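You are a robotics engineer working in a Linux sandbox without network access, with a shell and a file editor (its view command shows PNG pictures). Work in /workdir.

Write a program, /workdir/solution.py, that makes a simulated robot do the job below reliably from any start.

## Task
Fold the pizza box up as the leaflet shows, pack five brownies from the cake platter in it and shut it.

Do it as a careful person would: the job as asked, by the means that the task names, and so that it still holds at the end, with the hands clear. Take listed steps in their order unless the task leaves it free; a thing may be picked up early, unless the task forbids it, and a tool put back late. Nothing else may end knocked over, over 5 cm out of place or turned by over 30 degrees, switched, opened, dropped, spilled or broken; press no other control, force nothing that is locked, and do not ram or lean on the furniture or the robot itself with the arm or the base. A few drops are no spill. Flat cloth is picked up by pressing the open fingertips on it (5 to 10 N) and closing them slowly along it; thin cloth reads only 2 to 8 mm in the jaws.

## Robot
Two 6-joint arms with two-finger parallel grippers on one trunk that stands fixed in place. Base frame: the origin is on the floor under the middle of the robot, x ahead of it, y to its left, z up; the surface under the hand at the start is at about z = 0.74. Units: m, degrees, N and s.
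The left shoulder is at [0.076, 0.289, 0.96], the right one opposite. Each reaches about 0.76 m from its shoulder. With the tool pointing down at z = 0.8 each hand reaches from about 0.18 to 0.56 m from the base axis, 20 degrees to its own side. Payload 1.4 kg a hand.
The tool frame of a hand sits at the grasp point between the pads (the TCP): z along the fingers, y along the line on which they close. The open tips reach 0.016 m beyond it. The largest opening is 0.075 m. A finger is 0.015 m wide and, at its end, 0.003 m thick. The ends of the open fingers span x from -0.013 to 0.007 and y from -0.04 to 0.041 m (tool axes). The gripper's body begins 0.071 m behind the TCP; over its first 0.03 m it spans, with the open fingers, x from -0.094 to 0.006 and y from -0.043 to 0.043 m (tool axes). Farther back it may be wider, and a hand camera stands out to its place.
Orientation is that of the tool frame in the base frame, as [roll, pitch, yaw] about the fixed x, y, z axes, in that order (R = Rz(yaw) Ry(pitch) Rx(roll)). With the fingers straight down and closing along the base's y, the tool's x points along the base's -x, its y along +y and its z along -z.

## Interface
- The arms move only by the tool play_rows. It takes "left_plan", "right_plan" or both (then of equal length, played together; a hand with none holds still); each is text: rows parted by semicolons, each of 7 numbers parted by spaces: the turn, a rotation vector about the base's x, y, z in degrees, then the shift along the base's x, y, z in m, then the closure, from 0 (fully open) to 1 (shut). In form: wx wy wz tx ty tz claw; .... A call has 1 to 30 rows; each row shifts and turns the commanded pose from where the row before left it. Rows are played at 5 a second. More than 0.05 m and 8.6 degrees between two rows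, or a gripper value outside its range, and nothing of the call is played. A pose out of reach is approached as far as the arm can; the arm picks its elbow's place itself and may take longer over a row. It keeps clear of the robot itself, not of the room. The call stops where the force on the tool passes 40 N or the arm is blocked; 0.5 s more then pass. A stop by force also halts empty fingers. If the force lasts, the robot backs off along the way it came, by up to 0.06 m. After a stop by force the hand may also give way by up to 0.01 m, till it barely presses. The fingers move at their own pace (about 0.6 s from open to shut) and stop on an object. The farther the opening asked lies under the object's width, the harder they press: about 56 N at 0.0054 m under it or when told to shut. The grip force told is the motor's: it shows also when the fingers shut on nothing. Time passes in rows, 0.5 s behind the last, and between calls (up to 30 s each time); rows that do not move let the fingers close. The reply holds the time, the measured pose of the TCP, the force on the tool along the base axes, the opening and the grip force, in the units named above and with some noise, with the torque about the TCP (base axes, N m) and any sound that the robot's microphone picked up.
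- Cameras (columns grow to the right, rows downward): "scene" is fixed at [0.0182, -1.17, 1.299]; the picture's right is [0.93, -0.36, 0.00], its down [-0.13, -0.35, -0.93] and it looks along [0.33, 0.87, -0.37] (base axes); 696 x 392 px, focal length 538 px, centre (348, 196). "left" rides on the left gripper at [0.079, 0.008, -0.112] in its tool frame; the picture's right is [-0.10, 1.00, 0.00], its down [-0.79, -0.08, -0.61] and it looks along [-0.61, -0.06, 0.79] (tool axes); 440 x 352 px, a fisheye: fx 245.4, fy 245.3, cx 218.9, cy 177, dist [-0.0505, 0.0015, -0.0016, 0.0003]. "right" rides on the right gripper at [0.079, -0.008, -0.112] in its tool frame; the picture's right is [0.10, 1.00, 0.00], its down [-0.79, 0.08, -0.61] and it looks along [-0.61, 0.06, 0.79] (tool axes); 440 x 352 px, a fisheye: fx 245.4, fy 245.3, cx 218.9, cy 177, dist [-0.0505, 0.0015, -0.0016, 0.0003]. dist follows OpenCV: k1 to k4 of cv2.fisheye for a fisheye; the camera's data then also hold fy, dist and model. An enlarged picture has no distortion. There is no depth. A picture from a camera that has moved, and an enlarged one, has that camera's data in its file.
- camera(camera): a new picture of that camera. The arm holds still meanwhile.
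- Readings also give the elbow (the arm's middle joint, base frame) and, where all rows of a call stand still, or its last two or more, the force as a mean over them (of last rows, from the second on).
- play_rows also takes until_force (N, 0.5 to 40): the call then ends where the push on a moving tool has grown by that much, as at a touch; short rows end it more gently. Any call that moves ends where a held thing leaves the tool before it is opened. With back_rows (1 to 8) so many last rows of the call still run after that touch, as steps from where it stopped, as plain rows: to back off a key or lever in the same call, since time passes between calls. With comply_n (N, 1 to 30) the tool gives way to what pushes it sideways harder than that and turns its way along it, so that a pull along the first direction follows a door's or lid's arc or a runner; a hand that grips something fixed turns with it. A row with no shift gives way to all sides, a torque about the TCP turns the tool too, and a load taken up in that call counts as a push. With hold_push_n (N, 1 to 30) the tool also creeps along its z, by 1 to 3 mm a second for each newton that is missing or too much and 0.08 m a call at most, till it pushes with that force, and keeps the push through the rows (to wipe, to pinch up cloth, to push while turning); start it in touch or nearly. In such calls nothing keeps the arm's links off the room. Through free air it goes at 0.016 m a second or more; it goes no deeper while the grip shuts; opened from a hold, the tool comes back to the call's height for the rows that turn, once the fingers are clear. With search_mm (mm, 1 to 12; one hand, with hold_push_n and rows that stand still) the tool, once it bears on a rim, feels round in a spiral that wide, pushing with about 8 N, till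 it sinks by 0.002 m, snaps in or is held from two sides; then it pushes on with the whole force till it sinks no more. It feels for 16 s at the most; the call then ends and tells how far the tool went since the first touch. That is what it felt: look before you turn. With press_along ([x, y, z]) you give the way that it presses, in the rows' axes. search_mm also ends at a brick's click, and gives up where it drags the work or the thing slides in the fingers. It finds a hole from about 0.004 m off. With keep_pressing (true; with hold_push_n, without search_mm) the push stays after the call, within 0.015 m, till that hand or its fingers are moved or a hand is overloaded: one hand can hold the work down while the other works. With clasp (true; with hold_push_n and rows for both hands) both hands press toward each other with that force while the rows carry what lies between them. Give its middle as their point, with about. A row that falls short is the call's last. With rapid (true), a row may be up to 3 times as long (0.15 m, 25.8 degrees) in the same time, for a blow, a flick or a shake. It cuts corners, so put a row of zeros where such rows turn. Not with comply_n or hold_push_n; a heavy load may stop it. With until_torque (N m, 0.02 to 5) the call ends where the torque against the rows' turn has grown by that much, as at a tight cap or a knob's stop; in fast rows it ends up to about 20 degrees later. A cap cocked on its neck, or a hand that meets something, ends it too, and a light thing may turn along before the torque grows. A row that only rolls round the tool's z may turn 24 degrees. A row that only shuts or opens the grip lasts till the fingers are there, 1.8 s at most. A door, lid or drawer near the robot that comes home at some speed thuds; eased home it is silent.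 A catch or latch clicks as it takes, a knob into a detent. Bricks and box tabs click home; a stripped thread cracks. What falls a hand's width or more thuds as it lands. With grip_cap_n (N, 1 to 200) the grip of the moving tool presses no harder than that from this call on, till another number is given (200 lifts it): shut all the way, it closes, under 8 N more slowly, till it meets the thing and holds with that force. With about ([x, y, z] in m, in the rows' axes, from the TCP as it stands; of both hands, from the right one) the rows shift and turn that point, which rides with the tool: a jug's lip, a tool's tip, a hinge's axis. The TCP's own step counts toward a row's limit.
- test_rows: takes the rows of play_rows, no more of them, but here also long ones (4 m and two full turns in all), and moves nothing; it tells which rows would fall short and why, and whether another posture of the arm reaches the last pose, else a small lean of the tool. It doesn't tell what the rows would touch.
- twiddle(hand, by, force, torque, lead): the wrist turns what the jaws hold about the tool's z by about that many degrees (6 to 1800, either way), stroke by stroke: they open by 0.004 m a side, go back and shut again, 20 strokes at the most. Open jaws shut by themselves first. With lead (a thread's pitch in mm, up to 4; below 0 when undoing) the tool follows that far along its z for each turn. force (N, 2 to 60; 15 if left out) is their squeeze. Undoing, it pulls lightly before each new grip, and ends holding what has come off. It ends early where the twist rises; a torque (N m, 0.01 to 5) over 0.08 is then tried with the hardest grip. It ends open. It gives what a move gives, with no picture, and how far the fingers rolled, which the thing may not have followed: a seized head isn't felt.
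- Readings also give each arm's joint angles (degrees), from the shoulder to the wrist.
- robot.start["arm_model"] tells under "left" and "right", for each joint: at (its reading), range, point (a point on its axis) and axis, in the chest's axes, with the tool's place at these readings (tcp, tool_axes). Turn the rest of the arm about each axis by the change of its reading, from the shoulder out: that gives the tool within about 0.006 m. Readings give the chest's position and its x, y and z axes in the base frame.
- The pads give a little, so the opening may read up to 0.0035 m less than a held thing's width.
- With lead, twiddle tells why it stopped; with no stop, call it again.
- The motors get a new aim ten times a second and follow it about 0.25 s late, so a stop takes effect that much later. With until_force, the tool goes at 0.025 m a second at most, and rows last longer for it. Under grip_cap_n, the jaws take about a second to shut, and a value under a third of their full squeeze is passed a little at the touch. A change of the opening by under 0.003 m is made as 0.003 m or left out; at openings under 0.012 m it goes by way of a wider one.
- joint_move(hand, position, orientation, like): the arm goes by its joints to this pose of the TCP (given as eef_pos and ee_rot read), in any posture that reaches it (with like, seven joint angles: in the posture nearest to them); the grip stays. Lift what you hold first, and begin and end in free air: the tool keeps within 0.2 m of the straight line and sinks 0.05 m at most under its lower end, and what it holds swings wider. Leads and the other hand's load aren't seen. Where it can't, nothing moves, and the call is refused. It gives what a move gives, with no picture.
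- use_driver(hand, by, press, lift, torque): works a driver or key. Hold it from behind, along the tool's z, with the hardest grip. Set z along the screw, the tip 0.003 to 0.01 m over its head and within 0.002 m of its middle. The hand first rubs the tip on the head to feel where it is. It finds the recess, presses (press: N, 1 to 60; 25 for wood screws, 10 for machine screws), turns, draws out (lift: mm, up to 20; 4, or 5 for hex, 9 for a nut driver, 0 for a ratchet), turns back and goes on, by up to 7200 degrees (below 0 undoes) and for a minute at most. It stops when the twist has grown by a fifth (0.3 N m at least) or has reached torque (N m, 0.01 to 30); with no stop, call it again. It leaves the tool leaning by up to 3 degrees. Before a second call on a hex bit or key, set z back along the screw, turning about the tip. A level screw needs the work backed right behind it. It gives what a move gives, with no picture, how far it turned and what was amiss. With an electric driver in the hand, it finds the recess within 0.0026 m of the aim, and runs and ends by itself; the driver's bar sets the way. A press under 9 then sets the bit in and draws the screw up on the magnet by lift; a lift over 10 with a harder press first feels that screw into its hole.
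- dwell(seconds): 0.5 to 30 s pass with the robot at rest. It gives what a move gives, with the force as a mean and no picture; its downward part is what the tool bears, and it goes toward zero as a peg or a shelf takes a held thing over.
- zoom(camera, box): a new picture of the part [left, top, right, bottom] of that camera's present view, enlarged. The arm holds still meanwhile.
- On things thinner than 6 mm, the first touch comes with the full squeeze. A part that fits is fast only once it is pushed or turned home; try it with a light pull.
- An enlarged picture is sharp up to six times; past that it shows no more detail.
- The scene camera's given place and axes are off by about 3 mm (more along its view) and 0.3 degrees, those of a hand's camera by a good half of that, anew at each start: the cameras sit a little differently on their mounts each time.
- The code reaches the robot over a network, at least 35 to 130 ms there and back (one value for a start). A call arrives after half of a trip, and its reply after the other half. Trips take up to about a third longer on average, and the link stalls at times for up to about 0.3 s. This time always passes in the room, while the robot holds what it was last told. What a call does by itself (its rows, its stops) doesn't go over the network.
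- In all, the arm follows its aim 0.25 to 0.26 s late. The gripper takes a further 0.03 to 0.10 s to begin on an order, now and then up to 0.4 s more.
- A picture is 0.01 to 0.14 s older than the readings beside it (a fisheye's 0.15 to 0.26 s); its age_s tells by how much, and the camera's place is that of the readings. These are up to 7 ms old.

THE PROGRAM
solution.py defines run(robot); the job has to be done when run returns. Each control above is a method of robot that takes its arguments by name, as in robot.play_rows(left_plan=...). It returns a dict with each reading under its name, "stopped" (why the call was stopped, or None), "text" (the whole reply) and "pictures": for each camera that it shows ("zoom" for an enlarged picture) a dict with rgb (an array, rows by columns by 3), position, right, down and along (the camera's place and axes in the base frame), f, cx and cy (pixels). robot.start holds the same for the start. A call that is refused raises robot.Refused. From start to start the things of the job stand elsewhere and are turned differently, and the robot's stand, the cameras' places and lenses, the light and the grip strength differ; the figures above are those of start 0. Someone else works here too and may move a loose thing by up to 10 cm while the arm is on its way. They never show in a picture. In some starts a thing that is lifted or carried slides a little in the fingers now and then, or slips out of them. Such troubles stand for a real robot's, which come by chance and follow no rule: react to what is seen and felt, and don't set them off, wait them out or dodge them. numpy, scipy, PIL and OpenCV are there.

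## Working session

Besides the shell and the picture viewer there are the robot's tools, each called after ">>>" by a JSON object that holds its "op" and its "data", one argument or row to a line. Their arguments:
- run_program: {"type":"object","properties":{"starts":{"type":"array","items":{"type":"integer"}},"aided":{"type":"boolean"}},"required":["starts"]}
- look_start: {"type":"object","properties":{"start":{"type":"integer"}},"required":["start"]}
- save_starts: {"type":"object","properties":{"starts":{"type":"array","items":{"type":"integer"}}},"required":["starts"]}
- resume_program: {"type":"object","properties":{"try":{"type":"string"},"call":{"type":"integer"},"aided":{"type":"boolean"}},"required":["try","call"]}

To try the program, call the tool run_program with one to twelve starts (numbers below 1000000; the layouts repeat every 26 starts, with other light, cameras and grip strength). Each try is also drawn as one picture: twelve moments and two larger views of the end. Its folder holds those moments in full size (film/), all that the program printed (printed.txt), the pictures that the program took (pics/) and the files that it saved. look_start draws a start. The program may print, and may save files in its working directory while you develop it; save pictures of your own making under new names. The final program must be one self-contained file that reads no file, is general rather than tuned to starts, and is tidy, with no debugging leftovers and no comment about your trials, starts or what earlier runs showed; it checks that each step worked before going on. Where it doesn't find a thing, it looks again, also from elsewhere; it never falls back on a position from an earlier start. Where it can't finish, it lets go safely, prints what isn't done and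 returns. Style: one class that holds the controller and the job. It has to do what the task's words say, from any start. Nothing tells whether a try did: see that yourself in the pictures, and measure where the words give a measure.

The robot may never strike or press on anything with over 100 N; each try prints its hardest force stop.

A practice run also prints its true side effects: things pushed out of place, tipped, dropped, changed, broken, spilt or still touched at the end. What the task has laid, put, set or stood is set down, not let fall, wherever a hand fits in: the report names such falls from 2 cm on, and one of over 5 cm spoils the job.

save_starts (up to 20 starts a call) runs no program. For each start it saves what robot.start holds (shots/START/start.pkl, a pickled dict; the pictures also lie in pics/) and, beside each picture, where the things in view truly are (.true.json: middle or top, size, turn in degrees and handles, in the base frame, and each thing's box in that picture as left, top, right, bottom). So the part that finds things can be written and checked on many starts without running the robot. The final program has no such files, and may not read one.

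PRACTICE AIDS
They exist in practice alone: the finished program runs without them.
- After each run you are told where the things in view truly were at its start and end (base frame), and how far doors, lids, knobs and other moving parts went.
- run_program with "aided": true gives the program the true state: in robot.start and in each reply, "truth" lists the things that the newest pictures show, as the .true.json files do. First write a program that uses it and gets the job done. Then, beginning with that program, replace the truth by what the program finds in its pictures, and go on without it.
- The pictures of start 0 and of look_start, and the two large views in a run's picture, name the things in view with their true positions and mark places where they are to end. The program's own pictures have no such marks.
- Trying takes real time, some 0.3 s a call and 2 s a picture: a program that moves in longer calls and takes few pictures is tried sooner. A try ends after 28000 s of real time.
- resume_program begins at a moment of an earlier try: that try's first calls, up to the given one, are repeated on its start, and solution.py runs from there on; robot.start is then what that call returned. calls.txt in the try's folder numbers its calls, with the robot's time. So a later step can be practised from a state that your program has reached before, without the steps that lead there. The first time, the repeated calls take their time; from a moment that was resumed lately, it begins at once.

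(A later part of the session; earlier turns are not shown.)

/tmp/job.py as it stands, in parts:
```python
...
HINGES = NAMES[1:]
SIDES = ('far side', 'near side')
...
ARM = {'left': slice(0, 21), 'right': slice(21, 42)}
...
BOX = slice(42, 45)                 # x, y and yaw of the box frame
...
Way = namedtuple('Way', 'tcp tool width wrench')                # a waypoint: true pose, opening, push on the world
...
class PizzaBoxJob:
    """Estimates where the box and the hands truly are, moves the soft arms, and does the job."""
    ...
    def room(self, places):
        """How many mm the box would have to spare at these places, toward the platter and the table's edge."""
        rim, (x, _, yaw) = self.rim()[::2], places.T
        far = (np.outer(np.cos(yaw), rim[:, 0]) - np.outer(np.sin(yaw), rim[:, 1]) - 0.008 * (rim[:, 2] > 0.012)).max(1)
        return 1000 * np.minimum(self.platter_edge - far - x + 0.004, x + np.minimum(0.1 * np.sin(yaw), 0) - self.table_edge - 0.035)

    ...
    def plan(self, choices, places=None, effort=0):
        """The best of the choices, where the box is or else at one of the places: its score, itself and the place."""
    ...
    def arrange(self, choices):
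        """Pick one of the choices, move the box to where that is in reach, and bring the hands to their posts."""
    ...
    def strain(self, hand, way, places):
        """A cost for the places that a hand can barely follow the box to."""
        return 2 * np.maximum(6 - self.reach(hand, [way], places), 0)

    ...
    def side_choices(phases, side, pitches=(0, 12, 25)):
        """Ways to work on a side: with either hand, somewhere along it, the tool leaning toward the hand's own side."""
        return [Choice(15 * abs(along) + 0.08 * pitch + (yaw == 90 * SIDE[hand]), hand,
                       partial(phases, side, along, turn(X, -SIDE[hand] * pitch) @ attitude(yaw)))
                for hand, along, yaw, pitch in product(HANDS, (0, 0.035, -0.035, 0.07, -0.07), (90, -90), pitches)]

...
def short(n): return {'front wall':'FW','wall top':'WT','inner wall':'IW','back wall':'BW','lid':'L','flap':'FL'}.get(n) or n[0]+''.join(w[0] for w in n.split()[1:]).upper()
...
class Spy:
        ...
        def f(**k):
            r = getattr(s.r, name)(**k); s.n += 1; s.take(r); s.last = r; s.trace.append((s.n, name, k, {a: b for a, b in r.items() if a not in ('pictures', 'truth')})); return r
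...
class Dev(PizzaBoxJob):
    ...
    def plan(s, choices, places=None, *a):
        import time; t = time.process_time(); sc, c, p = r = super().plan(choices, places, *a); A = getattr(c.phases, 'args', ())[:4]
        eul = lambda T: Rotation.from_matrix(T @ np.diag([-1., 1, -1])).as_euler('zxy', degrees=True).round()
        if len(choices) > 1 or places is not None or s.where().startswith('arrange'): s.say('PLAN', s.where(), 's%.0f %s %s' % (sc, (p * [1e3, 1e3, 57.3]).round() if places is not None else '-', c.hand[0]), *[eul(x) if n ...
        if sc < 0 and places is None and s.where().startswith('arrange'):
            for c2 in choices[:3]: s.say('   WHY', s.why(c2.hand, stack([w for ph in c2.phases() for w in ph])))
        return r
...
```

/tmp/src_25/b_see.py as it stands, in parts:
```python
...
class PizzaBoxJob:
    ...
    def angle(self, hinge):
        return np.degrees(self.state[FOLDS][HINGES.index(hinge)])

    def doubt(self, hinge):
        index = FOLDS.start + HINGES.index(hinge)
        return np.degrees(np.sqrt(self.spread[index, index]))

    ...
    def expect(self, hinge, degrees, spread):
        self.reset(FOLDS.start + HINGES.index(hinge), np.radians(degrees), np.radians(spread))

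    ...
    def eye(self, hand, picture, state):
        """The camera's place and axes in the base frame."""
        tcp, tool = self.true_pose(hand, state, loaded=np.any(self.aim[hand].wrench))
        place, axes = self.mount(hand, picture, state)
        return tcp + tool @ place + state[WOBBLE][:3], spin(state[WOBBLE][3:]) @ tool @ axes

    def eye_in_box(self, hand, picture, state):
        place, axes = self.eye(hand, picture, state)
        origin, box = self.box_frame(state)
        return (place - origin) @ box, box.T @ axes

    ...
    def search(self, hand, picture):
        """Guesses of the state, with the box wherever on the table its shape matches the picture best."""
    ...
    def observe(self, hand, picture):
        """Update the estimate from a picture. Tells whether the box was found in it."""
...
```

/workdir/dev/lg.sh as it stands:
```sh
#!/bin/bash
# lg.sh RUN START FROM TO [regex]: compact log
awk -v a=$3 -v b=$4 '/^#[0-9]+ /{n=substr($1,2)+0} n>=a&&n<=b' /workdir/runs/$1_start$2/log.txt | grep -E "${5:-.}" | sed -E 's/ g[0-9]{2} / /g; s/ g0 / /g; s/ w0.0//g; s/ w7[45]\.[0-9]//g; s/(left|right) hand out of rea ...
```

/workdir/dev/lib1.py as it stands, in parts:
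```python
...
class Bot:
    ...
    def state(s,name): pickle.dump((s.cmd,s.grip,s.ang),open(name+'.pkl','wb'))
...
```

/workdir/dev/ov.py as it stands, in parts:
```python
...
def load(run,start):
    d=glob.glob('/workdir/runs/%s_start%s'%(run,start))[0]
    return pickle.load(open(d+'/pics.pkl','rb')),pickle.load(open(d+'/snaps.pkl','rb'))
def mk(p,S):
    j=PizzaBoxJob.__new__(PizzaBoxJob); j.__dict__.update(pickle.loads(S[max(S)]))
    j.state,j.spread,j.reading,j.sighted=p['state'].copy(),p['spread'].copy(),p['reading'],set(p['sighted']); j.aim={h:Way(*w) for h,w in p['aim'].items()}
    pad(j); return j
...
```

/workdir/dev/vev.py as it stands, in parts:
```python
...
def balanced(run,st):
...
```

```bash
cd /workdir; W=125 dev/lg.sh 087 34 62 200 | grep -v WHY | head -34;  echo; W=125 dev/lg.sh 087 39 14 62 | grep -v WHY
```

```text
#62 arrange nBE=1 |r -113,74,85 F0,2,-0 
#63 arrange SEE r ok 0.89 101 est 342,-2,-6.7 fS~76(78)±1 fFE~-9(-9)±1 fBE~-5(-9)±4
#64 pinch |r -118,73,19 F1,-0,1 
#65 pinch |r -118,69,13 F-1,-0,1 
#66 pinch |r -117,68,15 F-0,-2,-0 
#67 pinch |r -118,74,7 F1,2,8 OOR robot 0.011
#68 pinch |r -118,74,8 F0,2,10 OOR robot 0.037
#69 pinch |r -118,73,7 F1,2,9 OOR robot 0.032
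#70 pinch |r -118,74,7 F0,2,9 OOR robot 0.033
#71 pinch |r -118,73,7 F0,2,9 OOR robot 0.032
#72 pinch |r -118,74,8 F0,2,9 OOR robot 0.033
#73 pinch |r -116,74,7 w64.7 g4 F-0,3,8 OOR robot 0.031
#74 pinch |r -103,72,20 w43.2 F-3,-2,19 
#75 pinch |r -116,71,88 F1,2,0 
#76 pinch SEE r ok 0.83 96 est 342,-1,-6.6 fS~76(78)±2 fFE~-10(-9)±1 fBE~-5(-9)±4 nS~2(0)±3
PLAN arrange s-19 - r near side 0.07 [90. 0. 0.]
PLAN make_way s-23 [342. -1. -7.] r near side 0.07 [90. 0. 0.]
PLAN make_way s11 - r far side -0.07 [90. 0. 0.]
#77 make_way |r 96,-71,115 w44.1 F-2,-1,-0 
#78 make_way SEE r ok 0.92 152 est 342,-2,-6.7 fS~76(78)±1 fFE~-10(-9)±1 fBE~-7(-9)±1 nS~2(0)±1
#79 grip_side |r 98,-69,65 w44.1 F-0,-0,1 
#80 grip_side |r 97,-69,63 w44.1 F-0,1,0 
#81 grip_side |r 98,-69,26 w44.1 F1,0,0 
#82 grip_side B352,-4,-6.0 fS=90 |r 100,-71,22 w2.0 F2,1,0 
#83 grip_side B347,-5,-6.0 tilt1 fS=88 |r 95,-73,26 w2.0 F1,1,-1 
#84 grip_side B346,-5,-6.0 tilt1 |r 94,-73,25 w2.0 F-0,0,-0 
PLAN take_alon s-23 [342. -2. -7.] r near side 0.07 [90. 0. 0.]
#85 release B346,-5,-6.0 fS=78 |r 95,-72,111 w30.2 F0,-0,-1 
#86 make_way SEE r ok 0.94 157 est 339,-3,-6.6 fS~77(78)±1 fFE~-10(-9)±1 fBE~-7(-9)±1 nS~2(0)±1
PLAN arrange s-24 - r near side 0.07 [90. 0. 0.]
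PLAN make_way s-28 [339. -3. -7.] r near side 0.07 [90. 0. 0.]
PLAN make_way s11 - r far side -0.07 [90. 0. 0.]
#87 make_way |r 97,-71,116 w42.0 F-1,-0,-1 
#88 make_way SEE r ok 0.93 152 est 340,-3,-6.7 fS~77(78)±0 fFE~-10(-9)±1 fBE~-7(-9)±1

#14 overhead |r -122,-244,144 F0,1,-0 
#15 survey SEE r ok 0.95 169 est 475,-118,-5.6 
#16 overhead |r -99,-159,83 F-1,-0,0 
#17 survey SEE r ok 0.94 148 est 475,-117,-5.5 
MARK stage1 #17 
EDGES table 0.326 platter 0.676 loose [[ 712.6 -259. 6. 8.3]
 [ 714.8 -181.8 6. 7.6]
 [ 709.3 -25.6 0. 8.1]
 [ 711.8 -102.8 0. 8.1]]
PLAN arrange s-29 - r near side 0 [90. 0. 0.]
PLAN make_way s-16 [ 496. -100. -5.] r near side -0.07 [-90. 0. 0.]
PLAN make_way s12 - r [0. 0. 0.] [0. 0. 0.]
#18 make_way |r -1,-1,103 F-2,-1,-1 
#19 make_way SEE r ok 0.88 153 est 476,-117,-5.4 
#20 drag |r 2,1,26 F1,-0,0 
#21 drag |r 2,-1,3 F2,0,14 
#22 drag B496,-95,-7.0 |r 24,24,2 F-5,-4,9 
#23 drag B497,-95,-7.0 |r 15,20,107 F1,1,-1 
#24 make_way SEE r ok 0.88 140 est 498,-100,-6.7 
PLAN arrange s-1 - r near side -0.07 [-90. 0. 0.]
#25 arrange |r -111,-67,105 F2,1,0 
#26 arrange SEE r ok 0.93 142 est 498,-100,-6.8 
#27 pinch |r -112,-70,22 F0,-0,1 
#28 pinch |r -117,-71,16 F-1,-1,-0 
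#29 pinch B496,-95,-7.0 |r -122,-72,3 F-0,-0,15 
#30 pinch |r -122,-72,3 F0,1,14 OOR 6 0.007
#31 pinch |r -124,-71,0 F1,2,14 
#32 pinch |r -124,-72,-0 F2,1,14 
#33 pinch |r -123,-71,-1 F2,1,14 
#34 pinch |r -122,-71,-1 F1,2,13 
#35 pinch B494,-94,-7.0 |r -121,-72,-1 w67.9 F-3,0,18 
#36 pinch B493,-94,-7.0 |r -108,-74,17 w42.8 F-5,0,18 
#37 pinch |r -114,-70,93 F1,-0,-1 
#38 pinch SEE r ok 0.91 127 est 494,-98,-6.7 
PLAN arrange s-1 - r near side -0.07 [90. 0. 0.]
#39 arrange |r -116,-73,88 F-1,-1,1 
#40 arrange SEE r ok 0.95 143 est 495,-98,-6.6 
#41 pinch |r -114,-71,16 F0,0,2 
#42 pinch |r -120,-70,3 F-1,-0,15 
#43 pinch |r -121,-71,1 F1,-0,22 
#44 pinch |r -121,-71,-0 F1,0,21 
#45 pinch |r -121,-71,-0 g1 F-0,-0,22 
#46 pinch |r -121,-71,-2 g1 F1,1,21 
#47 pinch |r -121,-71,-2 g1 F1,0,22 
#48 pinch B492,-94,-7.0 |r -117,-71,-1 w68.8 F-3,2,24 
#49 pinch |r -103,-73,16 w43.4 F-2,-0,18 
#50 pinch B493,-94,-7.0 |r -113,-70,27 F-0,0,-0 OOR 4 0.006
#51 pinch |r -116,-71,89 F1,1,1 
#52 pinch SEE r ok 0.96 141 est 495,-98,-6.9 nS~7(0)±5
PLAN arrange s-2 - r near side -0.07 [90. 0. 0.]
#53 arrange |r -115,-70,88 F0,-1,0 
#54 arrange SEE r ok 0.95 141 est 495,-98,-6.9 nS~5(0)±4
#55 pinch |r -117,-70,17 F0,-1,0 
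#56 pinch |r -119,-72,3 F-1,1,16 
#57 pinch |r -119,-72,1 F1,-1,22 
#58 pinch |r -121,-72,0 F1,-0,21 
#59 pinch |r -121,-72,-1 F0,1,22 
#60 pinch |r -121,-72,-1 F1,-0,21 
#61 pinch |r -121,-71,-2 F2,1,20 
#62 pinch B490,-94,-7.0 |r -118,-73,-1 w67.9 F-4,0,25 
```

```bash
cd /workdir; W=150 dev/lg.sh 087 35 14 300 "SEE|MARK|GIVE|EDGES|release" | cut -c1-150 | head -50
```

```text
#15 survey SEE r ok 0.97 96 est 366,59,2.4 
#17 survey SEE r ok 0.97 153 est 366,59,2.5 
MARK stage1 #17 
EDGES table 0.188 platter 0.538 loose [[ 574.5 188.2 0. 8.9]
#20 arrange SEE l ok 0.95 128 est 362,61,2.8 
#30 pinch SEE l ok 0.93 120 est 361,62,3.1 fS~6(9)±3
#32 arrange SEE l ok 0.93 118 est 361,62,3.2 fS~6(9)±2
#41 pinch SEE l ok 0.95 117 est 351,61,3.9 fS~19(18)±2
#43 arrange SEE l ok 0.95 144 est 350,60,4.0 fS~18(18)±2
#52 release fS=76 |l 94,38,123 w30.0 F-2,1,-0 
#53 twist_sid SEE l ok 0.93 118 est 379,-4,-0.8 fS~76(76)±1 fFE~-2(-3)±1 fBE~-5(-4)±4
#56 arrange SEE r ok 0.93 109 est 375,-3,-1.5 fS~75(76)±1 fFE~-2(-3)±1 fBE~-6(-4)±4
#68 pinch SEE r ok 0.88 95 est 380,-1,-1.6 fS~75(76)±2 fFE~-3(-3)±1 fBE~-6(-4)±3 nS~7(21)±5
#70 arrange SEE r ok 0.88 97 est 381,-2,-1.7 fS~74(76)±1 fFE~-3(-3)±1 fBE~-7(-4)±3 nS~7(21)±5
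#80 pinch SEE r ok 0.69 82 est 392,-1,-1.2 fS~75(76)±2 fFE~-3(-3)±1 fBE~-6(-4)±3 nS~8(34)±5
#83 arrange SEE l ok 0.82 102 est 389,-5,-1.4 fS~75(76)±2 fFE~-3(-3)±1 fBE~-7(-4)±3 nS~7(34)±5
#91 pinch SEE l FAIL 0.49 69 anew est 389,-5,-1.4 fS~75(76)±2 fFE~-3(-3)±1 fBE~-7(-4)±3 nS~7(55)±5
#93 pinch SEE l ok 0.61 134 est 387,-2,-1.0 fS~76(76)±1 fFE~-3(-3)±1 fBE~-7(-4)±3 nS~7(55)±5
#95 arrange SEE l FAIL 0.49 66 anew est 387,-2,-1.0 fS~76(76)±1 fFE~-3(-3)±1 fBE~-7(-4)±3 nS~7(55)±5
#97 arrange SEE l ok 0.63 141 est 387,-1,-0.9 fS~77(76)±1 fFE~-3(-3)±1 fBE~-7(-4)±3 nS~7(55)±5
#105 pinch SEE l FAIL 0.50 67 anew est 387,-1,-0.9 fS~77(76)±2 fFE~-3(-3)±1 fBE~-7(-4)±3 nS~7(59)±5
#107 pinch SEE l ok 0.64 147 est 384,-1,-0.6 fS~77(76)±1 fFE~-3(-3)±1 fBE~-7(-4)±3 nS~8(59)±5
#109 arrange SEE l ok 0.50 55 est 383,-3,-0.6 fS~77(76)±1 fFE~-3(-3)±1 fBE~-6(-4)±2 nS~8(59)±5
#118 pinch SEE l FAIL 0.48 61 anew est 383,-3,-0.6 fS~77(76)±2 fFE~-3(-3)±1 fBE~-6(-4)±2 nS~8(59)±5
#120 pinch SEE l ok 0.65 150 est 381,-1,-0.3 fS~77(76)±1 fFE~-3(-3)±1 fBE~-6(-4)±2 nS~8(59)±5
#122 arrange SEE l FAIL 0.44 54 anew est 381,-1,-0.3 fS~77(76)±1 fFE~-3(-3)±1 fBE~-6(-4)±2 nS~8(59)±5
#124 arrange SEE l ok 0.65 150 est 381,-1,-0.3 fS~77(76)±1 fFE~-2(-3)±1 fBE~-6(-4)±2 nS~8(59)±5
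#133 pinch SEE l ok 0.61 77 est 389,-4,-0.6 fS~80(76)±2 fFE~-3(-3)±1 fBE~-6(-4)±2 nS~10(59)±4
#135 arrange SEE l ok 0.79 123 est 390,-2,-0.3 fS~82(76)±1 fFE~-2(-3)±1 fBE~-6(-4)±2 nS~11(59)±3
#144 pinch SEE l ok 0.74 110 est 389,-3,0.1 fS~87(76)±2 fFE~-2(-3)±1 fBE~-6(-4)±2 nS~11(65)±5
#146 arrange SEE l ok 0.78 120 est 389,-3,0.0 fS~89(76)±1 fFE~-2(-3)±1 fBE~-5(-4)±2 nS~12(65)±5
#157 pinch SEE l ok 0.73 110 est 388,-3,0.3 fS~91(76)±2 fFE~-2(-3)±1 fBE~-5(-4)±2 nS~12(69)±5
#159 arrange SEE l ok 0.78 116 est 388,-3,0.3 fS~92(76)±1 fFE~-2(-3)±1 fBE~-4(-4)±2 nS~12(69)±5
#170 pinch SEE l ok 0.73 107 est 385,-3,0.7 fS~94(76)±2 fFE~-1(-3)±1 fBE~-4(-4)±2 nS~12(72)±5
#172 arrange SEE l ok 0.77 114 est 386,-3,0.7 fS~95(76)±1 fFE~-1(-3)±1 fBE~-4(-4)±2 nS~12(72)±5
#183 pinch SEE l ok 0.78 113 est 378,-2,1.0 fS~94(76)±2 fFE~-1(-3)±1 fBE~-4(-4)±2 nS~12(68)±5
#185 arrange SEE l ok 0.77 98 est 379,-2,1.0 fS~94(76)±1 fFE~-1(-3)±1 fBE~-3(-4)±1 nS~14(68)±4
#194 pinch SEE l ok 0.83 105 est 376,-3,1.2 fS~96(76)±1 fFE~-1(-3)±1 fBE~-3(-4)±1 nS~15(72)±4
#197 arrange SEE r ok 0.73 104 est 376,-1,1.4 fS~98(76)±1 fFE~-1(-3)±1 fBE~-2(-4)±1 nS~18(72)±4
#205 pinch SEE r ok 0.72 101 est 375,-1,1.2 fS~100(76)±1 fFE~-1(-3)±1 fBE~-1(-4)±1 nS~20(76)±5
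GIVEUP the near side does not stay up
MARK stop #205 nS=76 fFE=-3 fS=76 fBE=-4
MARK end #207 nS=76 fFE=-3 fS=76 fBE=-4
```

```bash
cd /workdir; sed -n 1,225p src/b_see.py; cat dev/vev.py | head -50
```

```text
class GiveUp(Exception):
    """The job cannot be carried on."""


Way = namedtuple('Way', 'tcp tool width wrench')                # a waypoint: true pose, opening, push on the world
# One way to do a step: phases() gives lists of waypoints, and braced tells that the other hand holds the box down.
Choice = namedtuple('Choice', 'cost hand phases braced', defaults=[False])


def stack(ways):
    return Way(*map(np.array, zip(*ways)))


def lifted(way, height):
    """The same pose, so much higher and touching nothing."""
    return way._replace(tcp=way.tcp + height * Z, wrench=0 * way.wrench)


class PizzaBoxJob:
    """Estimates where the box and the hands truly are, moves the soft arms, and does the job."""

    def __init__(self, robot):
        self.robot, self.reading = robot, robot.start
        self.root = {hand: vec(0.06, y, 0) + robot.start['chest position'] for hand, y in zip(HANDS, (0.3, -0.3))}
        self.state = np.zeros(TILT + 1)
        self.state[BOX] = 0.4, 0, 0
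        self.spread = np.diag(np.r_[ARM_SPREAD, ARM_SPREAD, 0.2, 0.2, 0.5, [0.003] * len(HINGES), WOBBLE_SPREAD, 0] ** 2)
        self.sighted, self.loose, self.clicks, self.holding = set(), [], 0, False
        self.table_edge = self.platter_edge = None
        self.lag, self.shy = {hand: np.zeros(6) for hand in HANDS}, dict.fromkeys(HANDS, 0.003)
        self.aim, self.command, self.joints, self.gain, self.bracing = {}, {}, {}, {}, set()
        for hand in HANDS:
            self.rebase(hand, self.width(hand), stopped=True)

    # ------------------------------------------------------------ where things are

    def width(self, hand):
        return self.reading[hand + '_grip_width']

    def read_pose(self, hand):
        return (np.array(self.reading[hand + '_eef_pos']),
                Rotation.from_euler('xyz', self.reading[hand + '_ee_rot'], degrees=True).as_matrix())

    def true_pose(self, hand, state=None, loaded=False):
        """The TCP's pose in the base frame, with the arm's errors taken out of the reading."""
        errors = (self.state if state is None else state)[ARM[hand]]
        q = inverse(self.root[hand], *self.read_pose(hand))[0]
        jacobian, weight = forward(self.root[hand], q)[2:4]
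        q = q + errors[:6] + errors[6:12] * weight
        if loaded:
            q = q + FLEX * jacobian.T @ np.r_[self.reading[hand + '_contact_force'], self.reading[hand + '_ft_torque']] / STIFFNESS
        return forward(self.root[hand] + errors[12:15], q)[:2]

    def box_frame(self, state=None):
        x, y, yaw, tilt = (self.state if state is None else state)[np.r_[BOX, TILT]]
        level = spin(yaw * Z)
        axes = level @ spin(-tilt * X)
        return vec(x, y, TABLE) + (level - axes) @ (0.103 * Y), axes

    def in_box(self, hand, tip):
        """Where a point of the tool is in the box frame, and the tool's orientation there."""
        tcp, tool = self.true_pose(hand, loaded=True)
        origin, axes = self.box_frame()
        return (tcp + tool @ tip - origin) @ axes, axes.T @ tool

    def angle(self, hinge):
        return np.degrees(self.state[FOLDS][HINGES.index(hinge)])

    def doubt(self, hinge):
        index = FOLDS.start + HINGES.index(hinge)
        return np.degrees(np.sqrt(self.spread[index, index]))

    def reset(self, index, value, spread):
        """Put a fresh guess in the place of a part of the state."""
        index = np.atleast_1d(np.arange(len(self.state))[index])
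        self.state[index] = value
        self.spread[index, :] = self.spread[:, index] = 0
        self.spread[index, index] = np.square(spread)

    def expect(self, hinge, degrees, spread):
        self.reset(FOLDS.start + HINGES.index(hinge), np.radians(degrees), np.radians(spread))

    def disturb(self, shift=0.006, degrees=2):
        """The box has been touched and may have slid by about so much."""
        self.spread[BOX, BOX] += np.diag(vec(shift, shift, np.radians(degrees)) ** 2)
        self.spread[FOLDS, FOLDS] += np.diag(np.radians(1.5 * (self.state[FOLDS] > 0.1)) ** 2)

    def mount(self, hand, picture, state):
        """The camera's place and axes in the tool frame."""
        tcp, tool = self.read_pose(hand)
        errors = state[ARM[hand]]
        axes = tool.T @ np.stack([picture['right'], picture['down'], picture['along']], 1)
        return (picture['position'] - tcp) @ tool + errors[15:18], spin(errors[18:21]) @ axes

    def eye(self, hand, picture, state):
        """The camera's place and axes in the base frame."""
        tcp, tool = self.true_pose(hand, state, loaded=np.any(self.aim[hand].wrench))
        place, axes = self.mount(hand, picture, state)
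        return tcp + tool @ place + state[WOBBLE][:3], spin(state[WOBBLE][3:]) @ tool @ axes

    def eye_in_box(self, hand, picture, state):
        place, axes = self.eye(hand, picture, state)
        origin, box = self.box_frame(state)
        return (place - origin) @ box, box.T @ axes

    def slopes(self, function, state, hand):
        """Derivatives of a function of the state, by the entries that bear on this hand's camera."""
        value = function(state)
        result = np.zeros((len(value), len(state)))
        for index in np.r_[ARM[hand], BOX, WOBBLE, TILT]:
            nudged = state.copy()
            nudged[index] += 1e-5
            result[:, index] = (function(nudged) - value) / 1e-5
        return result

    def solve(self, state, slopes, misses, weights):
        """One step of the iterated Kalman filter: the state and spread that explain the misses at state."""
        information = slopes.T @ (slopes * weights[:, None])
        spread = np.linalg.solve(np.eye(len(state)) + self.spread @ information, self.spread)
        step = spread @ (slopes.T @ (weights * (misses + slopes @ (state - self.state))))
        return self.state + step, (spread + spread.T) / 2

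    def learn_fingertips(self, hand, picture):
        """Calibrate the camera's mount on the two fingertips, if both are seen against the card."""
        tips = np.array([[0.0058, side * (self.width(hand) / 2 + 0.002), 0.0148] for side in (-1, 1)])

        def pixels(state):
            place, axes = self.mount(hand, picture, state)
            return project(picture, (tips - place) @ axes).ravel()

        planes = colour_planes(picture['rgb'])
        found = [find_fingertip(planes, pixel) for pixel in pixels(self.state).reshape(2, 2)]
        if all(pixel is not None for pixel in found):
            misses = np.ravel(found) - pixels(self.state)
            if np.abs(misses).max() < 11:
                self.state, self.spread = self.solve(self.state, self.slopes(pixels, self.state, hand), misses,
                                                     1 / vec(2, 1, 2, 1) ** 2)

    def fit(self, hand, picture, state, reaches):
        """Fit the box's outline to a picture, from a first guess: state, spread, share and count of matches."""
        planes = colour_planes(picture['rgb'])
        spread = self.spread
        for reach in reaches:
            place, axes = self.eye_in_box(hand, picture, state)
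            shape = fold_blank(state[FOLDS])
            panel, point, aside, along, bare = outline_from(shape, place)
            panel, point, aside, along = panel[bare], point[bare], aside[bare], along[bare]
            pixel = project(picture, (point - place) @ axes)
            gradient = np.stack([project(picture, (point + 1e-5 * e - place) @ axes) - pixel for e in np.eye(3)], -1) / 1e-5
            normal = np.einsum('nij,nj->ni', gradient, along)[:, ::-1] * [-1, 1]
            normal *= (np.sign(np.einsum('ni,nij,nj->n', normal, gradient, aside)) / np.linalg.norm(normal, axis=1))[:, None]
            offset, found, clear = find_edges(planes, pixel, normal, reach)
            if found.sum() < 12:
                return state, spread, 0, 0
            pull = np.einsum('ni,nij->nj', normal, gradient)[found]
            panel, point, offset = panel[found], point[found], offset[found]

            def pose(trial):
                moved, turned = self.eye_in_box(hand, picture, trial)
                return np.r_[moved, rotvec_of(turned @ axes.T)]

            slopes = -np.c_[pull, cross(point - place, pull)] @ self.slopes(pose, state, hand)
            for number, hinge in enumerate(HINGES):
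                rotation, shift = shape[0][number + 1], shape[1][number + 1]
                swing = cross(rotation @ cross(PANELS[hinge].outward, Z), point - rotation @ PANELS[hinge].hinge - shift)
                slopes[:, FOLDS.start + number] = (pull * swing).sum(1) * MOVED_BY[panel, number]
            better = state
            for _ in range(3):
                left = offset - slopes @ (better - state)
                weights = 1 / (1 + (left / (reach / 4)) ** 2) / max(1.2, reach / 2) ** 2
                better, spread = self.solve(state, slopes, offset, weights)
            state = better
        matches = np.sum(np.abs(left) < 1.5)
        return state, spread, matches / max(np.sum(clear | found), 1), matches

    def from_above(self, hand, picture, height, corner, size, pitch):
        """The picture as laid on a level plane: rows run along the base's x and columns along its y."""
        place, axes = self.eye(hand, picture, self.state)
        rows, columns = np.indices(size)
        points = np.stack([corner[0] + rows * pitch, corner[1] + columns * pitch, np.full(size, TABLE + height)], -1)
        pixels = project(picture, (points - place) @ axes).astype(np.float32)
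        return cv2.remap(picture['rgb'], pixels[..., 0], pixels[..., 1], cv2.INTER_LINEAR)

    def search(self, hand, picture):
        """Guesses of the state, with the box wherever on the table its shape matches the picture best."""
        pitch, corner, half = 0.005, vec(-0.3, -0.85), 90
        _, warmth, light = colour_planes(self.from_above(hand, picture, CARD, corner, (280, 340), pitch))
        evidence = np.where(warmth > 0.13, 1, np.where(light > DARK, -1, 0)).astype(np.float32)
        eye = self.eye_in_box(hand, picture, self.state)[0]
        grid = np.stack([*(np.indices((2 * half + 1,) * 2) - half) * pitch, np.zeros((2 * half + 1,) * 2)], -1)
        shadow = np.isfinite(cast(fold_blank(self.state[FOLDS]), eye, grid.reshape(-1, 3) - eye))
        shadow = shadow.reshape(grid.shape[:2]).astype(np.float32)
        template = 2 * shadow - cv2.dilate(shadow, np.ones((9, 9)))
        guesses = []
        for yaw in range(-60, 61, 4):
            turned = cv2.warpAffine(template, cv2.getRotationMatrix2D((half, half), yaw, 1), template.shape)
            _, score, _, (column, row) = cv2.minMaxLoc(cv2.matchTemplate(evidence, turned, cv2.TM_CCORR))
            guesses.append((score, *(corner + (vec(row, column) + half) * pitch), np.radians(yaw)))
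        return max(guesses)[1:]

    def scan(self, hand, picture, state, hinge):
        """Try all the angles that a hinge may have: the one whose silhouette and edges agree best with the picture,
        and how sure that is."""
        _, warmth, light = colour_planes(picture['rgb'])
        contrast = cv2.morphologyEx(np.log(light + 20), cv2.MORPH_GRADIENT, np.ones((4, 4)))
        edginess = (np.minimum(contrast / 0.25, 1) - 0.45) * (cv2.erode(warmth, np.ones((7, 7))) > 0.1)
        place, axes = self.eye_in_box(hand, picture, state)
        number, steps = HINGES.index(hinge), np.linspace(-3, 3, 61)
        angles = np.clip(self.angle(hinge) + self.doubt(hinge) * steps, -40 * ('ear' in hinge), 178)
        shapes = [fold_blank(np.where(np.arange(len(HINGES)) == number, angle, state[FOLDS])) for angle in np.radians(angles)]
        moved = MOVED_BY[RIM_PANEL, number]
        owner = RIM_PANEL[moved]
        edges, insets = ([apply(turns[owner], points[moved]) + shifts[owner] - place for turns, shifts in shapes]
                         for points in (RIM_POINT, RIM_POINT - 0.002 * RIM_OUT))
        rays = np.concatenate(insets)[::3]
        pixels = project(picture, rays @ axes)
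        evidence = np.where(sample(warmth, pixels) > 0.13, 1, np.where(sample(light, pixels) > DARK, -1, 0))
        scores = vec(*(evidence @ np.isfinite(cast(shape, place, rays)) / 2
                       + 2 * sample(edginess, project(picture, edge @ axes)) @ (cast(shape, place, edge) > 0.96)
                       for shape, edge in zip(shapes, edges))) - steps ** 2
        best = angles[scores.argmax()]
        return best, np.sqrt(np.average((angles - best) ** 2, weights=np.exp((scores - scores.max()) / 2)) + 9)

# vev.py RUN... : re-run observe on all logged pictures; prints failures and errors
import sys,os; sys.path.insert(0,'/workdir/dev')
from ov import *
from multiprocessing import Pool
def balanced(run,st):
    P,S=load(run,st); G={}
    for p in P:
        h=p['hand']
        if h not in G:
            j=mk(p,S); j.gain={h:np.ones(3)}
            if int(run)<63: j.balance(h,p['pic'])
            G[h]=j.gain[h]
        p['pic']={**p['pic'],'rgb':np.clip(p['pic']['rgb']*G[h],0,255).astype(np.uint8)}
    return P,S
def one(a):
    run,st=a; P,S=balanced(run,st); R=[]
    for p in P:
        j=mk(p,S); pr={n:j.angle(n) for n in HINGES}; d0={n:j.doubt(n) for n in HINGES}; ok=j.observe(p['hand'],p['pic'])
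        e=j.state[BOX]*[1e3,1e3,57.3]-p['box']*[1e3,1e3,1]
        R.append(dict(id='%s/%s/%d'%(run,st,p['n']),ok=ok,m=j.match,e=e,A={n:(j.angle(n),p['ang'].get(n,0),j.doubt(n),pr[n],d0[n]) for n in HINGES}))
    return R
if __name__=='__main__':
    jobs=[tuple(re.findall(r'(\d+)_start(\d+)',d)[0]) for r in sys.argv[1:] for d in sorted(glob.glob('/workdir/runs/%s_start*'%r if '_' not in r else '/workdir/runs/'+r)) if os.path.exists(d+'/pics.pkl')]
    RR=Pool(2).map(one,jobs,1); pickle.dump(RR,open('/tmp/vev.pkl','wb'))
    R=[r for x in RR for r in x]; print(len(R),'looks, fails',sum(not r['ok'] for r in R),'anew ok',sum(r['ok'] and r['m'][2] for r in R))
    print(' '.join('%s:%.2f,%d'%(r['id'],*r['m'][:2]) for r in R if not r['ok']))
    for x in RR:
        E=np.array([r['e'] for r in x if r['ok']])
        if len(E):
            for r in x:
                if r['ok'] and np.abs((r['e']-np.median(E,0))*[1,1,3]).max()>12: print('POS',r['id'],r['e']-np.median(E,0),end='; ')
    print()
    import collections; B=collections.defaultdict(list)
    for r in R:
        if r['ok']:
            for n,(e,t,d,pr,d0) in r['A'].items():
                if d0>5 and (d<7 or abs(e-pr)>8): B[short(n)].append((e-t,r['id'],t,pr))
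    for n,v in B.items(): print(n,len(v),'med %.1f'%np.median([x[0] for x in v]),' '.join('%s:%.0f(%.0f)'%(x[1][1:],x[0]+x[2],x[2]) for x in v if abs(x[0])>12))
```

```bash
cd /workdir; sed -n 226,265p src/b_see.py; cat dev/ov.py | head -30; cat > /tmp/n1.py <<'E'
import sys; sys.path.insert(0,'/workdir/dev')
from vev import *
def one(a):
    run,st=a; P,S=balanced(run,st); o=[]
    log=open('/workdir/runs/%s_start%s/log.txt'%a).read()
    for p in P:
        m=re.search(r'#%d t\d+ (\w+):.*SEE'%p['n'],log)
        if not m or m.group(1) not in ('pinch','arrange') or p['ang'].get('near side',0)>70 or p['ang'].get('near front ear',0)>20: continue
        j=mk(p,S); eye=j.eye_in_box(p['hand'],p['pic'],j.state)[0]
        if eye[0]>-0.05: continue
        j.expect('near side',15,20); ok=j.observe(p['hand'],p['pic'])
        o.append('%d%s%s%s %.0f±%.0f(%.0f)'%(p['n'],m.group(1)[0],p['hand'][0],'' if ok else 'F',j.angle('near side'),j.doubt('near side'),p['ang'].get('near side',0)))
    return st+': '+' | '.join(o[:14])
for l in Pool(2).map(one,[('087',s) for s in '26 27 29 32 33 34 35 36 37 39 40 49'.split()],1): print(l)
E
time python3 /tmp/n1.py
```

```text
    def without_gripper(self, hand, picture):
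        """The picture with the hand's own fingers and body blacked out."""
        rgb, (place, axes) = picture['rgb'].copy(), self.mount(hand, picture, self.state)
        for side in (-1, 1):
            corners = (FINGER + self.width(hand) / 2 * Y) * [1, side, 1]
            edges = np.linspace(corners[:, None], corners, 9).reshape(-1, 3)
            cv2.fillConvexPoly(rgb, cv2.convexHull(project(picture, (edges - place) @ axes).astype(np.int32)), 0)
        rgb[250:, 90:375] = 0
        return {**picture, 'rgb': rgb}

    def observe(self, hand, picture):
        """Update the estimate from a picture. Tells whether the box was found in it."""
        picture = self.without_gripper(hand, picture)
        self.reset(WOBBLE, 0, WOBBLE_SPREAD)
        kept = self.state, self.spread
        for anew in (True,) if hand not in self.sighted else (False, True):
            self.state, self.spread, state = (part.copy() for part in (*kept, kept[0]))
            if anew:
                state[BOX] = self.search(hand, picture)
                if hand in self.sighted or not self.sighted or np.linalg.norm((state - self.state)[BOX] * [1, 1, 0.3]) > 0.06:
                    self.reset(BOX, state[BOX], vec(0.03, 0.03, 0.1))
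            state = self.fit(hand, picture, state, (28, 20, 12, 7) if anew else (14, 8, 5))[0]
            for hinge in HINGES:
                if self.doubt(hinge) > 5:
                    self.expect(hinge, *self.scan(hand, picture, state, hinge))
                    state[FOLDS][HINGES.index(hinge)] = np.radians(self.angle(hinge))
            state, spread, share, matches = self.fit(hand, picture, state, (7, 4, 3, 3))
            self.match = share, matches, anew
            if share > (0.6 if anew else 0.5) and matches > (50 if anew else 25):
                self.state, self.spread = state, spread
                self.sighted.add(hand)
                return True
        self.state, self.spread = kept
        return False

    def find_brownies(self, hand, picture, height, near, reach):
        """The brownies that lie so high over the table, within reach (x, y) of a place: x, y, yaw and certainty."""
        pitch, corner = 0.002, near - reach - BROWNIE[0]
        view = self.from_above(hand, picture, height + BROWNIE[2], corner, tuple((2 * (near - corner) / pitch).astype(int)), pitch)
        return find_squares(find_cake(view), round(BROWNIE[0] / pitch)) * [pitch, pitch, 1, 1] + [*corner, 0, 0]
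# ov.py RUN START CALL[,CALL..] [cols] [scale]: re-run observe on the logged pictures and draw the outline -> /tmp/a.png
import sys,pickle,glob; sys.path.insert(0,'/tmp')
from job import *
def load(run,start):
    d=glob.glob('/workdir/runs/%s_start%s'%(run,start))[0]
    return pickle.load(open(d+'/pics.pkl','rb')),pickle.load(open(d+'/snaps.pkl','rb'))
def mk(p,S):
    j=PizzaBoxJob.__new__(PizzaBoxJob); j.__dict__.update(pickle.loads(S[max(S)]))
    j.state,j.spread,j.reading,j.sighted=p['state'].copy(),p['spread'].copy(),p['reading'],set(p['sighted']); j.aim={h:Way(*w) for h,w in p['aim'].items()}
    pad(j); return j
def draw(j,p,k=1.5,text=''):
    im=cv2.resize(p['pic']['rgb'],None,fx=k,fy=k); place,axes=j.eye_in_box(p['hand'],p['pic'],j.state)
    _,pt,_,_,bare=outline_from(fold_blank(j.state[FOLDS]),place)
    for q,b in zip(project(p['pic'],(pt-place)@axes),bare): cv2.circle(im,tuple(np.round((q+.5)*k).astype(int).tolist()),1,(255,0,0) if b else (0,0,255),-1)
    cv2.putText(im,text,(4,14),0,0.5,(0,255,0),1); return im
def sheet(ims,cols):
    ims=ims+[ims[0]*0]*(-len(ims)%cols); cv2.imwrite('/tmp/a.png',np.vstack([np.hstack(ims[i:i+cols]) for i in range(0,len(ims),cols)])[...,::-1])
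if __name__=='__main__':
    P,S=load(*sys.argv[1:3]); ims=[]
    for n in map(int,sys.argv[3].split(',')):
        p=min(P,key=lambda p:abs(p['n']-n)); j=mk(p,S); ok=j.observe(p['hand'],p['pic']); ims.append(draw(j,p,float(sys.argv[5]) if len(sys.argv)>5 else 1.2,'%d %s'%(p['n'],ok)))
    sheet(ims,int(sys.argv[4]) if len(sys.argv)>4 else 3)
26: 19ar 18±4(0) | 27pr 24±3(18) | 29ar 23±3(18) | 37pr 27±3(30) | 46ar 29±3(30) | 54pr 55±2(58) | 56ar 53±1(58)
27: 58ar 10±3(1) | 67pr 21±2(19) | 69ar 21±2(19) | 79pr 29±2(31) | 93ar 29±2(30)
29: 19ar 1±2(-0) | 27pr 19±2(18) | 29ar 19±2(18) | 37pr 27±2(31) | 39ar 27±2(31)
32: 64ar 0±2(1) | 73pr 15±3(18) | 75ar 17±3(18) | 83pr 26±2(29) | 85ar 26±2(29) | 97ar 66±1(66)
33: 20al 1±3(0) | 28pl 24±3(18) | 30al 24±3(18) | 39pl 27±2(30) | 41al 28±2(30) | 129ar 49±1(68)
34: 63ar 3±2(1) | 76pr -0±2(0)
35: 56ar 16±6(0) | 68pr 24±3(21) | 70ar 24±3(21) | 80pr 31±2(34) | 83al 29±3(34) | 91pl 48±2(55) | 93pl 53±1(55) | 95al 50±2(55) | 97al 53±1(55) | 105pl 51±2(59) | 107pl 57±1(59) | 109al 53±2(59) | 118pl 51±2(59) | 120pl 57±1(59)
36: 20al 19±5(0) | 29pl 23±3(19) | 31al 23±3(19) | 39pl 28±2(30) | 41al 27±2(30) | 50pl 44±2(50) | 63al 29±3(50) | 72pl 58±2(68) | 74al 53±2(68)
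37: 19ar 1±2(0) | 27pr 18±2(18) | 29ar 18±2(18) | 37pr 29±2(32) | 39ar 29±2(32)
39: 26ar 20±3(0) | 38pr 21±4(0) | 40ar 25±3(0) | 52pr 22±4(0) | 54ar 20±3(0) | 66pr 22±4(0) | 68ar 21±3(0) | 79pr 22±4(0) | 88ar 21±4(0) | 99pr 23±4(1) | 101ar 20±3(1) | 113pr 24±4(0) | 129ar 21±4(0) | 141pr 22±4(0)
40: 64al 27±3(1) | 75pl 30±3(0) | 77al 25±3(0) | 88pl 25±2(20) | 90al 27±2(20) | 101pl 30±3(33) | 104ar 29±2(33) | 112pr 46±2(55) | 114ar 27±3(55) | 127ar 67±1(68)
49: 20al -3±2(0) | 28pl 18±2(20) | 30al 20±2(20) | 38pl 28±2(34) | 41ar 30±2(34) | 49ar 33±2(43)
real	0m18.937s
user	0m36.227s
sys	0m0.377s
```

```bash
cd /workdir; cat > /tmp/n2.py <<'E'
import re,glob
R=[]
for d in sorted(glob.glob('/workdir/runs/08[3-7]_start*')):
    try: L=open(d+'/log.txt').read().split('\n')
    except: continue
    ang={'nS':0,'fS':0}; side=None
    for i,l in enumerate(L):
        if 'stage2' in l: break
        m=re.search(r'PLAN arrange.* (near|far) side',l)
        if m: side=m.group(1)[0]+'S'
        if ' pinch:' in l and 'SEE' in l and 'SEE' not in L[i-1] and 'overhead' not in L[i-1]:
            m=re.search(side+r'~(-?\d+)\((-?\d+)\)',l); est,tr=(int(m.group(1)),int(m.group(2))) if m else (0,0)
            k=[x for x in L[i-5:i] if re.search(r' w([345]\d\.\d) g',x) and ' pinch:' in x]
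            if k:
                w,g=re.search(r' w(\d+\.\d) g(\d+)',k[0]).groups()
                R.append((ang[side]>10,tr-ang[side]>6,side,float(w),int(g),ang[side],tr,est,d[-11:].replace('_start','/').lstrip('s/'),'S' if 'limit' in k[0] else ''))
            ang[side]=tr
for first in (False,True):
  for ok in (True,False):
    print('was raised' if first else 'was flat','lifted' if ok else 'MISSED',' '.join('%s%.1f/%d%s>%d'%(r[2][0],r[3],r[4],r[9],r[6]) for r in sorted(R,key=lambda r:r[3]) if r[0]==first and r[1]==ok))
E
python3 /tmp/n2.py
cat > /tmp/n3.py <<'E'
import sys; sys.path.insert(0,'/workdir/dev')
from vev import *
def one(a):
    run,st=a; P,S=balanced(run,st); o=[]
    for p in P[:6]:
        j=mk(p,S)
        if p['hand'] not in j.sighted: j.observe(p['hand'],p['pic'])
        eye=j.eye_in_box(p['hand'],p['pic'],j.state)[0]; r=''
        for side in SIDES:
            k=mk(p,S); k.state,k.spread,k.sighted=j.state.copy(),j.spread.copy(),set(j.sighted)
            k.expect(side,12,16); ok=k.observe(p['hand'],p['pic']); r+=' %s%.0f'%(side[0],k.angle(side))
        o.append('(%.0f,%.0f,%.0f)%s'%(*eye*1e3,r))
    return st+': '+' | '.join(o)
for l in Pool(2).map(one,[('087',s) for s in '26 27 29 32 33 34 35 36 37 39 40 49'.split()],1): print(l)
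E
python3 /tmp/n3.py
```

```text
was flat lifted f37.8/0>8 f39.3/0>15 f39.4/0>11 f39.5/0>11 f39.8/0>18 f39.8/0>9 n40.3/0>18 n40.7/0>18 f40.9/0>16 f41.2/0>15 n41.5/0>18 f41.5/0>18 f41.8/0>14 n41.8/0>17 f41.9/0>17 f42.0/0>11 f42.0/0>12 n42.2/0>18 f42.5/0>7 n42.5/0>21 n42.6/0>18 f42.6/0>14 n42.7/0>18 f42.8/0>10 n42.9/0>18 f42.9/0>16 f43.0/0>17 n43.0/0>19 n43.2/0>20 f43.3/0>8 f43.4/0>17 f43.9/0>16 f44.2/0>16 n44.7/0>19 n45.0/0>19 n45.0/0>19 n45.2/0>20 n45.7/0>19 f46.4/17>18 n46.5/14>21 f46.9/0>13 n47.0/10>21 n47.2/14>17 n59.3/0S>19
was flat MISSED f38.0/0>6 f38.9/0>11 f39.0/0>15 f39.6/0>10 f39.6/0>3 f42.2/0>10 n42.5/0>0 n42.7/0>6 f42.8/0>5 n42.8/0>0 n42.8/0>0 n42.8/0>0 n42.8/0>0 n43.2/0>0 n43.4/0>0 n43.7/0>1 n44.3/0>0 n44.6/0>1 n45.0/0>0 n45.0/0>0 n45.2/0>0 n46.5/0>0
was raised lifted n32.1/0>58 n36.5/0>55 n37.4/0>57 n38.2/1>48 n38.5/1>50 f42.7/10>33 n43.4/15>34 n43.7/14>34 n43.7/14>33 n43.9/10>31 f43.9/13>30 n43.9/16>32 n43.9/15>34 f44.1/13>29 n44.3/10>30 n44.3/9>31 n44.3/16>32 n44.4/15>30 n44.5/15>32 f44.6/10>29 n44.6/17>31 n44.7/16>30 n44.7/15>30 n44.9/12>30 n45.0/12>29 f45.5/9>26 f45.6/14>25 f45.7/11>28 f45.9/14>27 f45.9/13>21 f46.2/14>24 f46.2/14>23 f46.2/14>21 f46.3/10>23 f46.4/14>21 f46.4/16>21 f46.5/11>25 f46.8/14>24 n47.0/0S>32 f49.0/0S>30 n57.4/6>68 n58.1/8>55 n58.4/6>62 f59.4/12>22
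was raised MISSED f36.7/0>15 f41.6/0>14 f46.4/15>17 f46.5/10>20 n57.3/0>59 n57.5/4>62 n57.5/4>62 n57.7/6>72 n57.7/5>72 n58.1/5>59 n58.1/6>69 n58.1/4>76 n58.5/4>59 n58.5/4>65 n58.5/4>68
26: (-215,93,338) f1 n2 | (-100,172,275) f4 n22 | (-149,35,208) f2 n10 | (-226,-132,334) f1 n-0 | (-128,-331,273) f2 n-0 | (-153,-83,204) f0 n8
27: (-113,59,338) f-0 n18 | (-11,188,274) f5 n3 | (-40,11,204) f0 n-2 | (-88,-156,340) f0 n-0 | (36,-333,274) f7 n4 | (-20,-97,206) f1 n12
29: (-195,80,338) f0 n4 | (-111,181,274) f3 n-2 | (-115,54,207) f-1 n-6 | (-121,-187,343) f0 n-1 | (31,-340,275) f6 n12 | (-62,-120,205) f1 n12
32: (-22,154,339) f2 n1 | (101,199,276) f4 n27 | (37,83,208) f2 n12 | (-94,-129,339) f0 n-8 | (-25,-331,274) f1 n2 | (-12,-98,206) f1 n12
33: (-235,-41,337) f-0 n-1 | (-121,150,274) f3 n18 | (-164,-92,206) f1 n-4 | (-241,-185,335) f0 n-1 | (-128,-344,273) f2 n-2 | (-166,-137,205) f-0 n5
34: (-86,96,341) f12 n12 | (-102,179,342) f2 n-10 | (9,200,274) f7 n2 | (-7,70,206) f1 n-36 | (-49,-152,343) f-0 n-1 | (93,-330,273) f2 n26
35: (-148,-24,338) f-1 n-4 | (-48,173,274) f3 n-1 | (-71,-66,209) f-0 n-2 | (-160,-142,334) f0 n-3 | (-55,-344,274) f12 n7 | (-88,-101,209) f-1 n-13
36: (-226,66,339) f0 n1 | (-100,172,275) f5 n25 | (-160,8,205) f1 n10 | (-258,-125,339) f9 n-1 | (-174,-325,273) f2 n-1 | (-177,-77,205) f2 n5
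37: (-199,54,338) f1 n3 | (-112,159,276) f2 n19 | (-123,20,205) f-2 n-6 | (-140,-185,341) f-0 n-1 | (9,-346,275) f4 n-2 | (-81,-113,206) f0 n12
39: (-277,136,323) f12 n-5 | (-179,224,275) f9 n-0 | (-200,91,207) f0 n1 | (-245,-186,338) f1 n-2 | (-122,-324,272) f0 n-3 | (-181,-119,203) f-0 n3
40: (-162,106,333) f1 n10 | (-73,203,274) f4 n21 | (-86,73,206) f1 n-6 | (-88,-172,341) f-0 n-1 | (59,-324,275) f22 n6 | (-36,-102,205) f1 n12
49: (-240,-16,334) f-0 n-2 | (-138,157,274) f2 n18 | (-167,-73,206) f1 n-4 | (-225,-162,338) f1 n-2 | (-96,-352,274) f1 n-4 | (-163,-113,204) f1 n6
```

```bash
cd /workdir; cat > /tmp/n4.py <<'E'
import sys; sys.path.insert(0,'/workdir/dev')
from ov import *
def at(run,st,n):
    S=pickle.load(open('/workdir/runs/%s_start%s/snaps.pkl'%(run,st),'rb')); D=[pickle.loads(v) for v in S.values()]
    d=min(D,key=lambda d:abs(d['n']-n)); j=Dev.__new__(Dev); j.__dict__.update(d); j.aim={h:Way(*w) for h,w in d['aim'].items()}; j.bracing=set(j.bracing); j.out=sys.stdout; return j
E
cat > /tmp/n5.py <<'E'
exec(open('/tmp/n4.py').read())
j=at('087',34,58); print(j.state[BOX],j.shy,[ (short(h),round(j.angle(h))) for h in HINGES if abs(j.angle(h))>2], j.platter_edge)
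print(np.degrees(j.state[ARM['right']][:6]).round(1), j.state[ARM['right']][12:15]*1e3,np.degrees(j.state[ARM['left']][:6]).round(1), j.state[ARM['left']][12:15]*1e3)
j.expect('far side',80,4)
ch=j.side_choices(j.pinch_phases,'near side',(0,))
for x in (.349,.361,.373,.385):
  for y,yaw in ((0,-7),(0,0),(0,7),(-.1,0),(.1,0),(-.1,-7),(.1,7)):
    pl=np.array([[x,y,np.radians(yaw)]]); s,c,_=PizzaBoxJob.plan(j,ch,pl)
    print(x,y,yaw,'room %.0f strain %.0f score %.0f'%(j.room(pl)[0],j.strain('right',j.aim['right'],pl)[0],s),c.hand,c.phases.args[1],c.phases.args[2][:,0].round(),end=' | ' if yaw!=7 else '\n')
E
python3 /tmp/n5.py; grep -n "self.pinch(\|pinch_phases" src/*.py | cut -c1-140
```

```text
[0.3 0.  0. ] {'left': 0.003, 'right': 0.003} [('fS', 41)] 0.47087129920595544
[ 0.1 -1.4  0.9  0.8  1.9  1.5] [-0.3  1.9  1.7] [ 0.6  0.5 -0.2  2.4  0.1 -0.2] [ 0.8 -2.3  2.4]
0.349 0 -7 room 8 strain 0 score -1 right 0.035 [-0. -1.  0.] | 0.349 0 0 room -10 strain 0 score -21 right 0.07 [-0. -1.  0.] | 0.349 0 7 room -48 strain 0 score -1 left -0.07 [-0.  1.  0.]
0.349 -0.1 0 room -10 strain 0 score -32 left 0.035 [-0.  1.  0.] | 0.349 0.1 0 room -10 strain 123 score -22 right -0.035 [-0. -1.  0.] | 0.349 -0.1 -7 room 8 strain 0 score -2 right 0.07 [-0. -1.  0.] | 0.349 0.1 7 room -48 strain 133 score -7 left -0.07 [-0.  1.  0.]
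0.361 0 -7 room -4 strain 0 score 7 right 0.035 [-0. -1.  0.] | 0.361 0 0 room -22 strain 0 score 1 right 0.035 [-0. -1.  0.] | 0.361 0 7 room -60 strain 6 score 7 left -0.035 [-0.  1.  0.]
0.361 -0.1 0 room -22 strain 0 score -2 right 0 [-0. -1.  0.] | 0.361 0.1 0 room -22 strain 139 score -0 right -0.07 [-0. -1.  0.] | 0.361 -0.1 -7 room -4 strain 0 score 10 right 0.07 [-0. -1.  0.] | 0.361 0.1 7 room -60 strain 149 score 8 left -0.07 [-0.  1.  0.]
0.373 0 -7 room -16 strain 17 score 12 right 0 [-0. -1.  0.] | 0.373 0 0 room -34 strain 19 score 10 right -0.035 [-0. -1.  0.] | 0.373 0 7 room -72 strain 30 score 12 left 0 [-0.  1.  0.]
0.373 -0.1 0 room -34 strain 19 score 11 right 0 [-0. -1.  0.] | 0.373 0.1 0 room -34 strain 156 score 10 left 0 [-0.  1.  0.] | 0.373 -0.1 -7 room -16 strain 17 score 12 right 0 [-0. -1.  0.] | 0.373 0.1 7 room -72 strain 164 score 12 left 0 [-0.  1.  0.]
0.385 0 -7 room -28 strain 41 score 11 right -0.035 [-0. -1.  0.] | 0.385 0 0 room -46 strain 43 score 11 left 0.035 [-0.  1.  0.] | 0.385 0 7 room -84 strain 42 score 11 left 0.035 [-0.  1.  0.]
0.385 -0.1 0 room -46 strain 43 score 12 right 0 [-0. -1.  0.] | 0.385 0.1 0 room -46 strain 172 score 12 left 0 [-0.  1.  0.] | 0.385 -0.1 -7 room -28 strain 41 score 12 right 0 [-0. -1.  0.] | 0.385 0.1 7 room -84 strain 180 score 12 left 0 [-0.  1.  0.]
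src/e_two.py:13:    def pinch_phases(self, hinge, along, tool):
src/e_two.py:134:        pinches = [self.side_choices(self.pinch_phases, side, (0,)) for side in sides]
src/e_two.py:138:                    self.pinch(self.arrange(choices))
src/f_wall.py:33:        return [Choice(0, 'left', lambda: self.pinch_phases('inner wall', -0.022, attitude()) + self.stand_phases() + self.
src/f_wall.py:38:            if self.pinch(self.arrange([Choice(0, 'left', partial(self.pinch_phases, 'inner wall', -0.022, attitude()))])):
```

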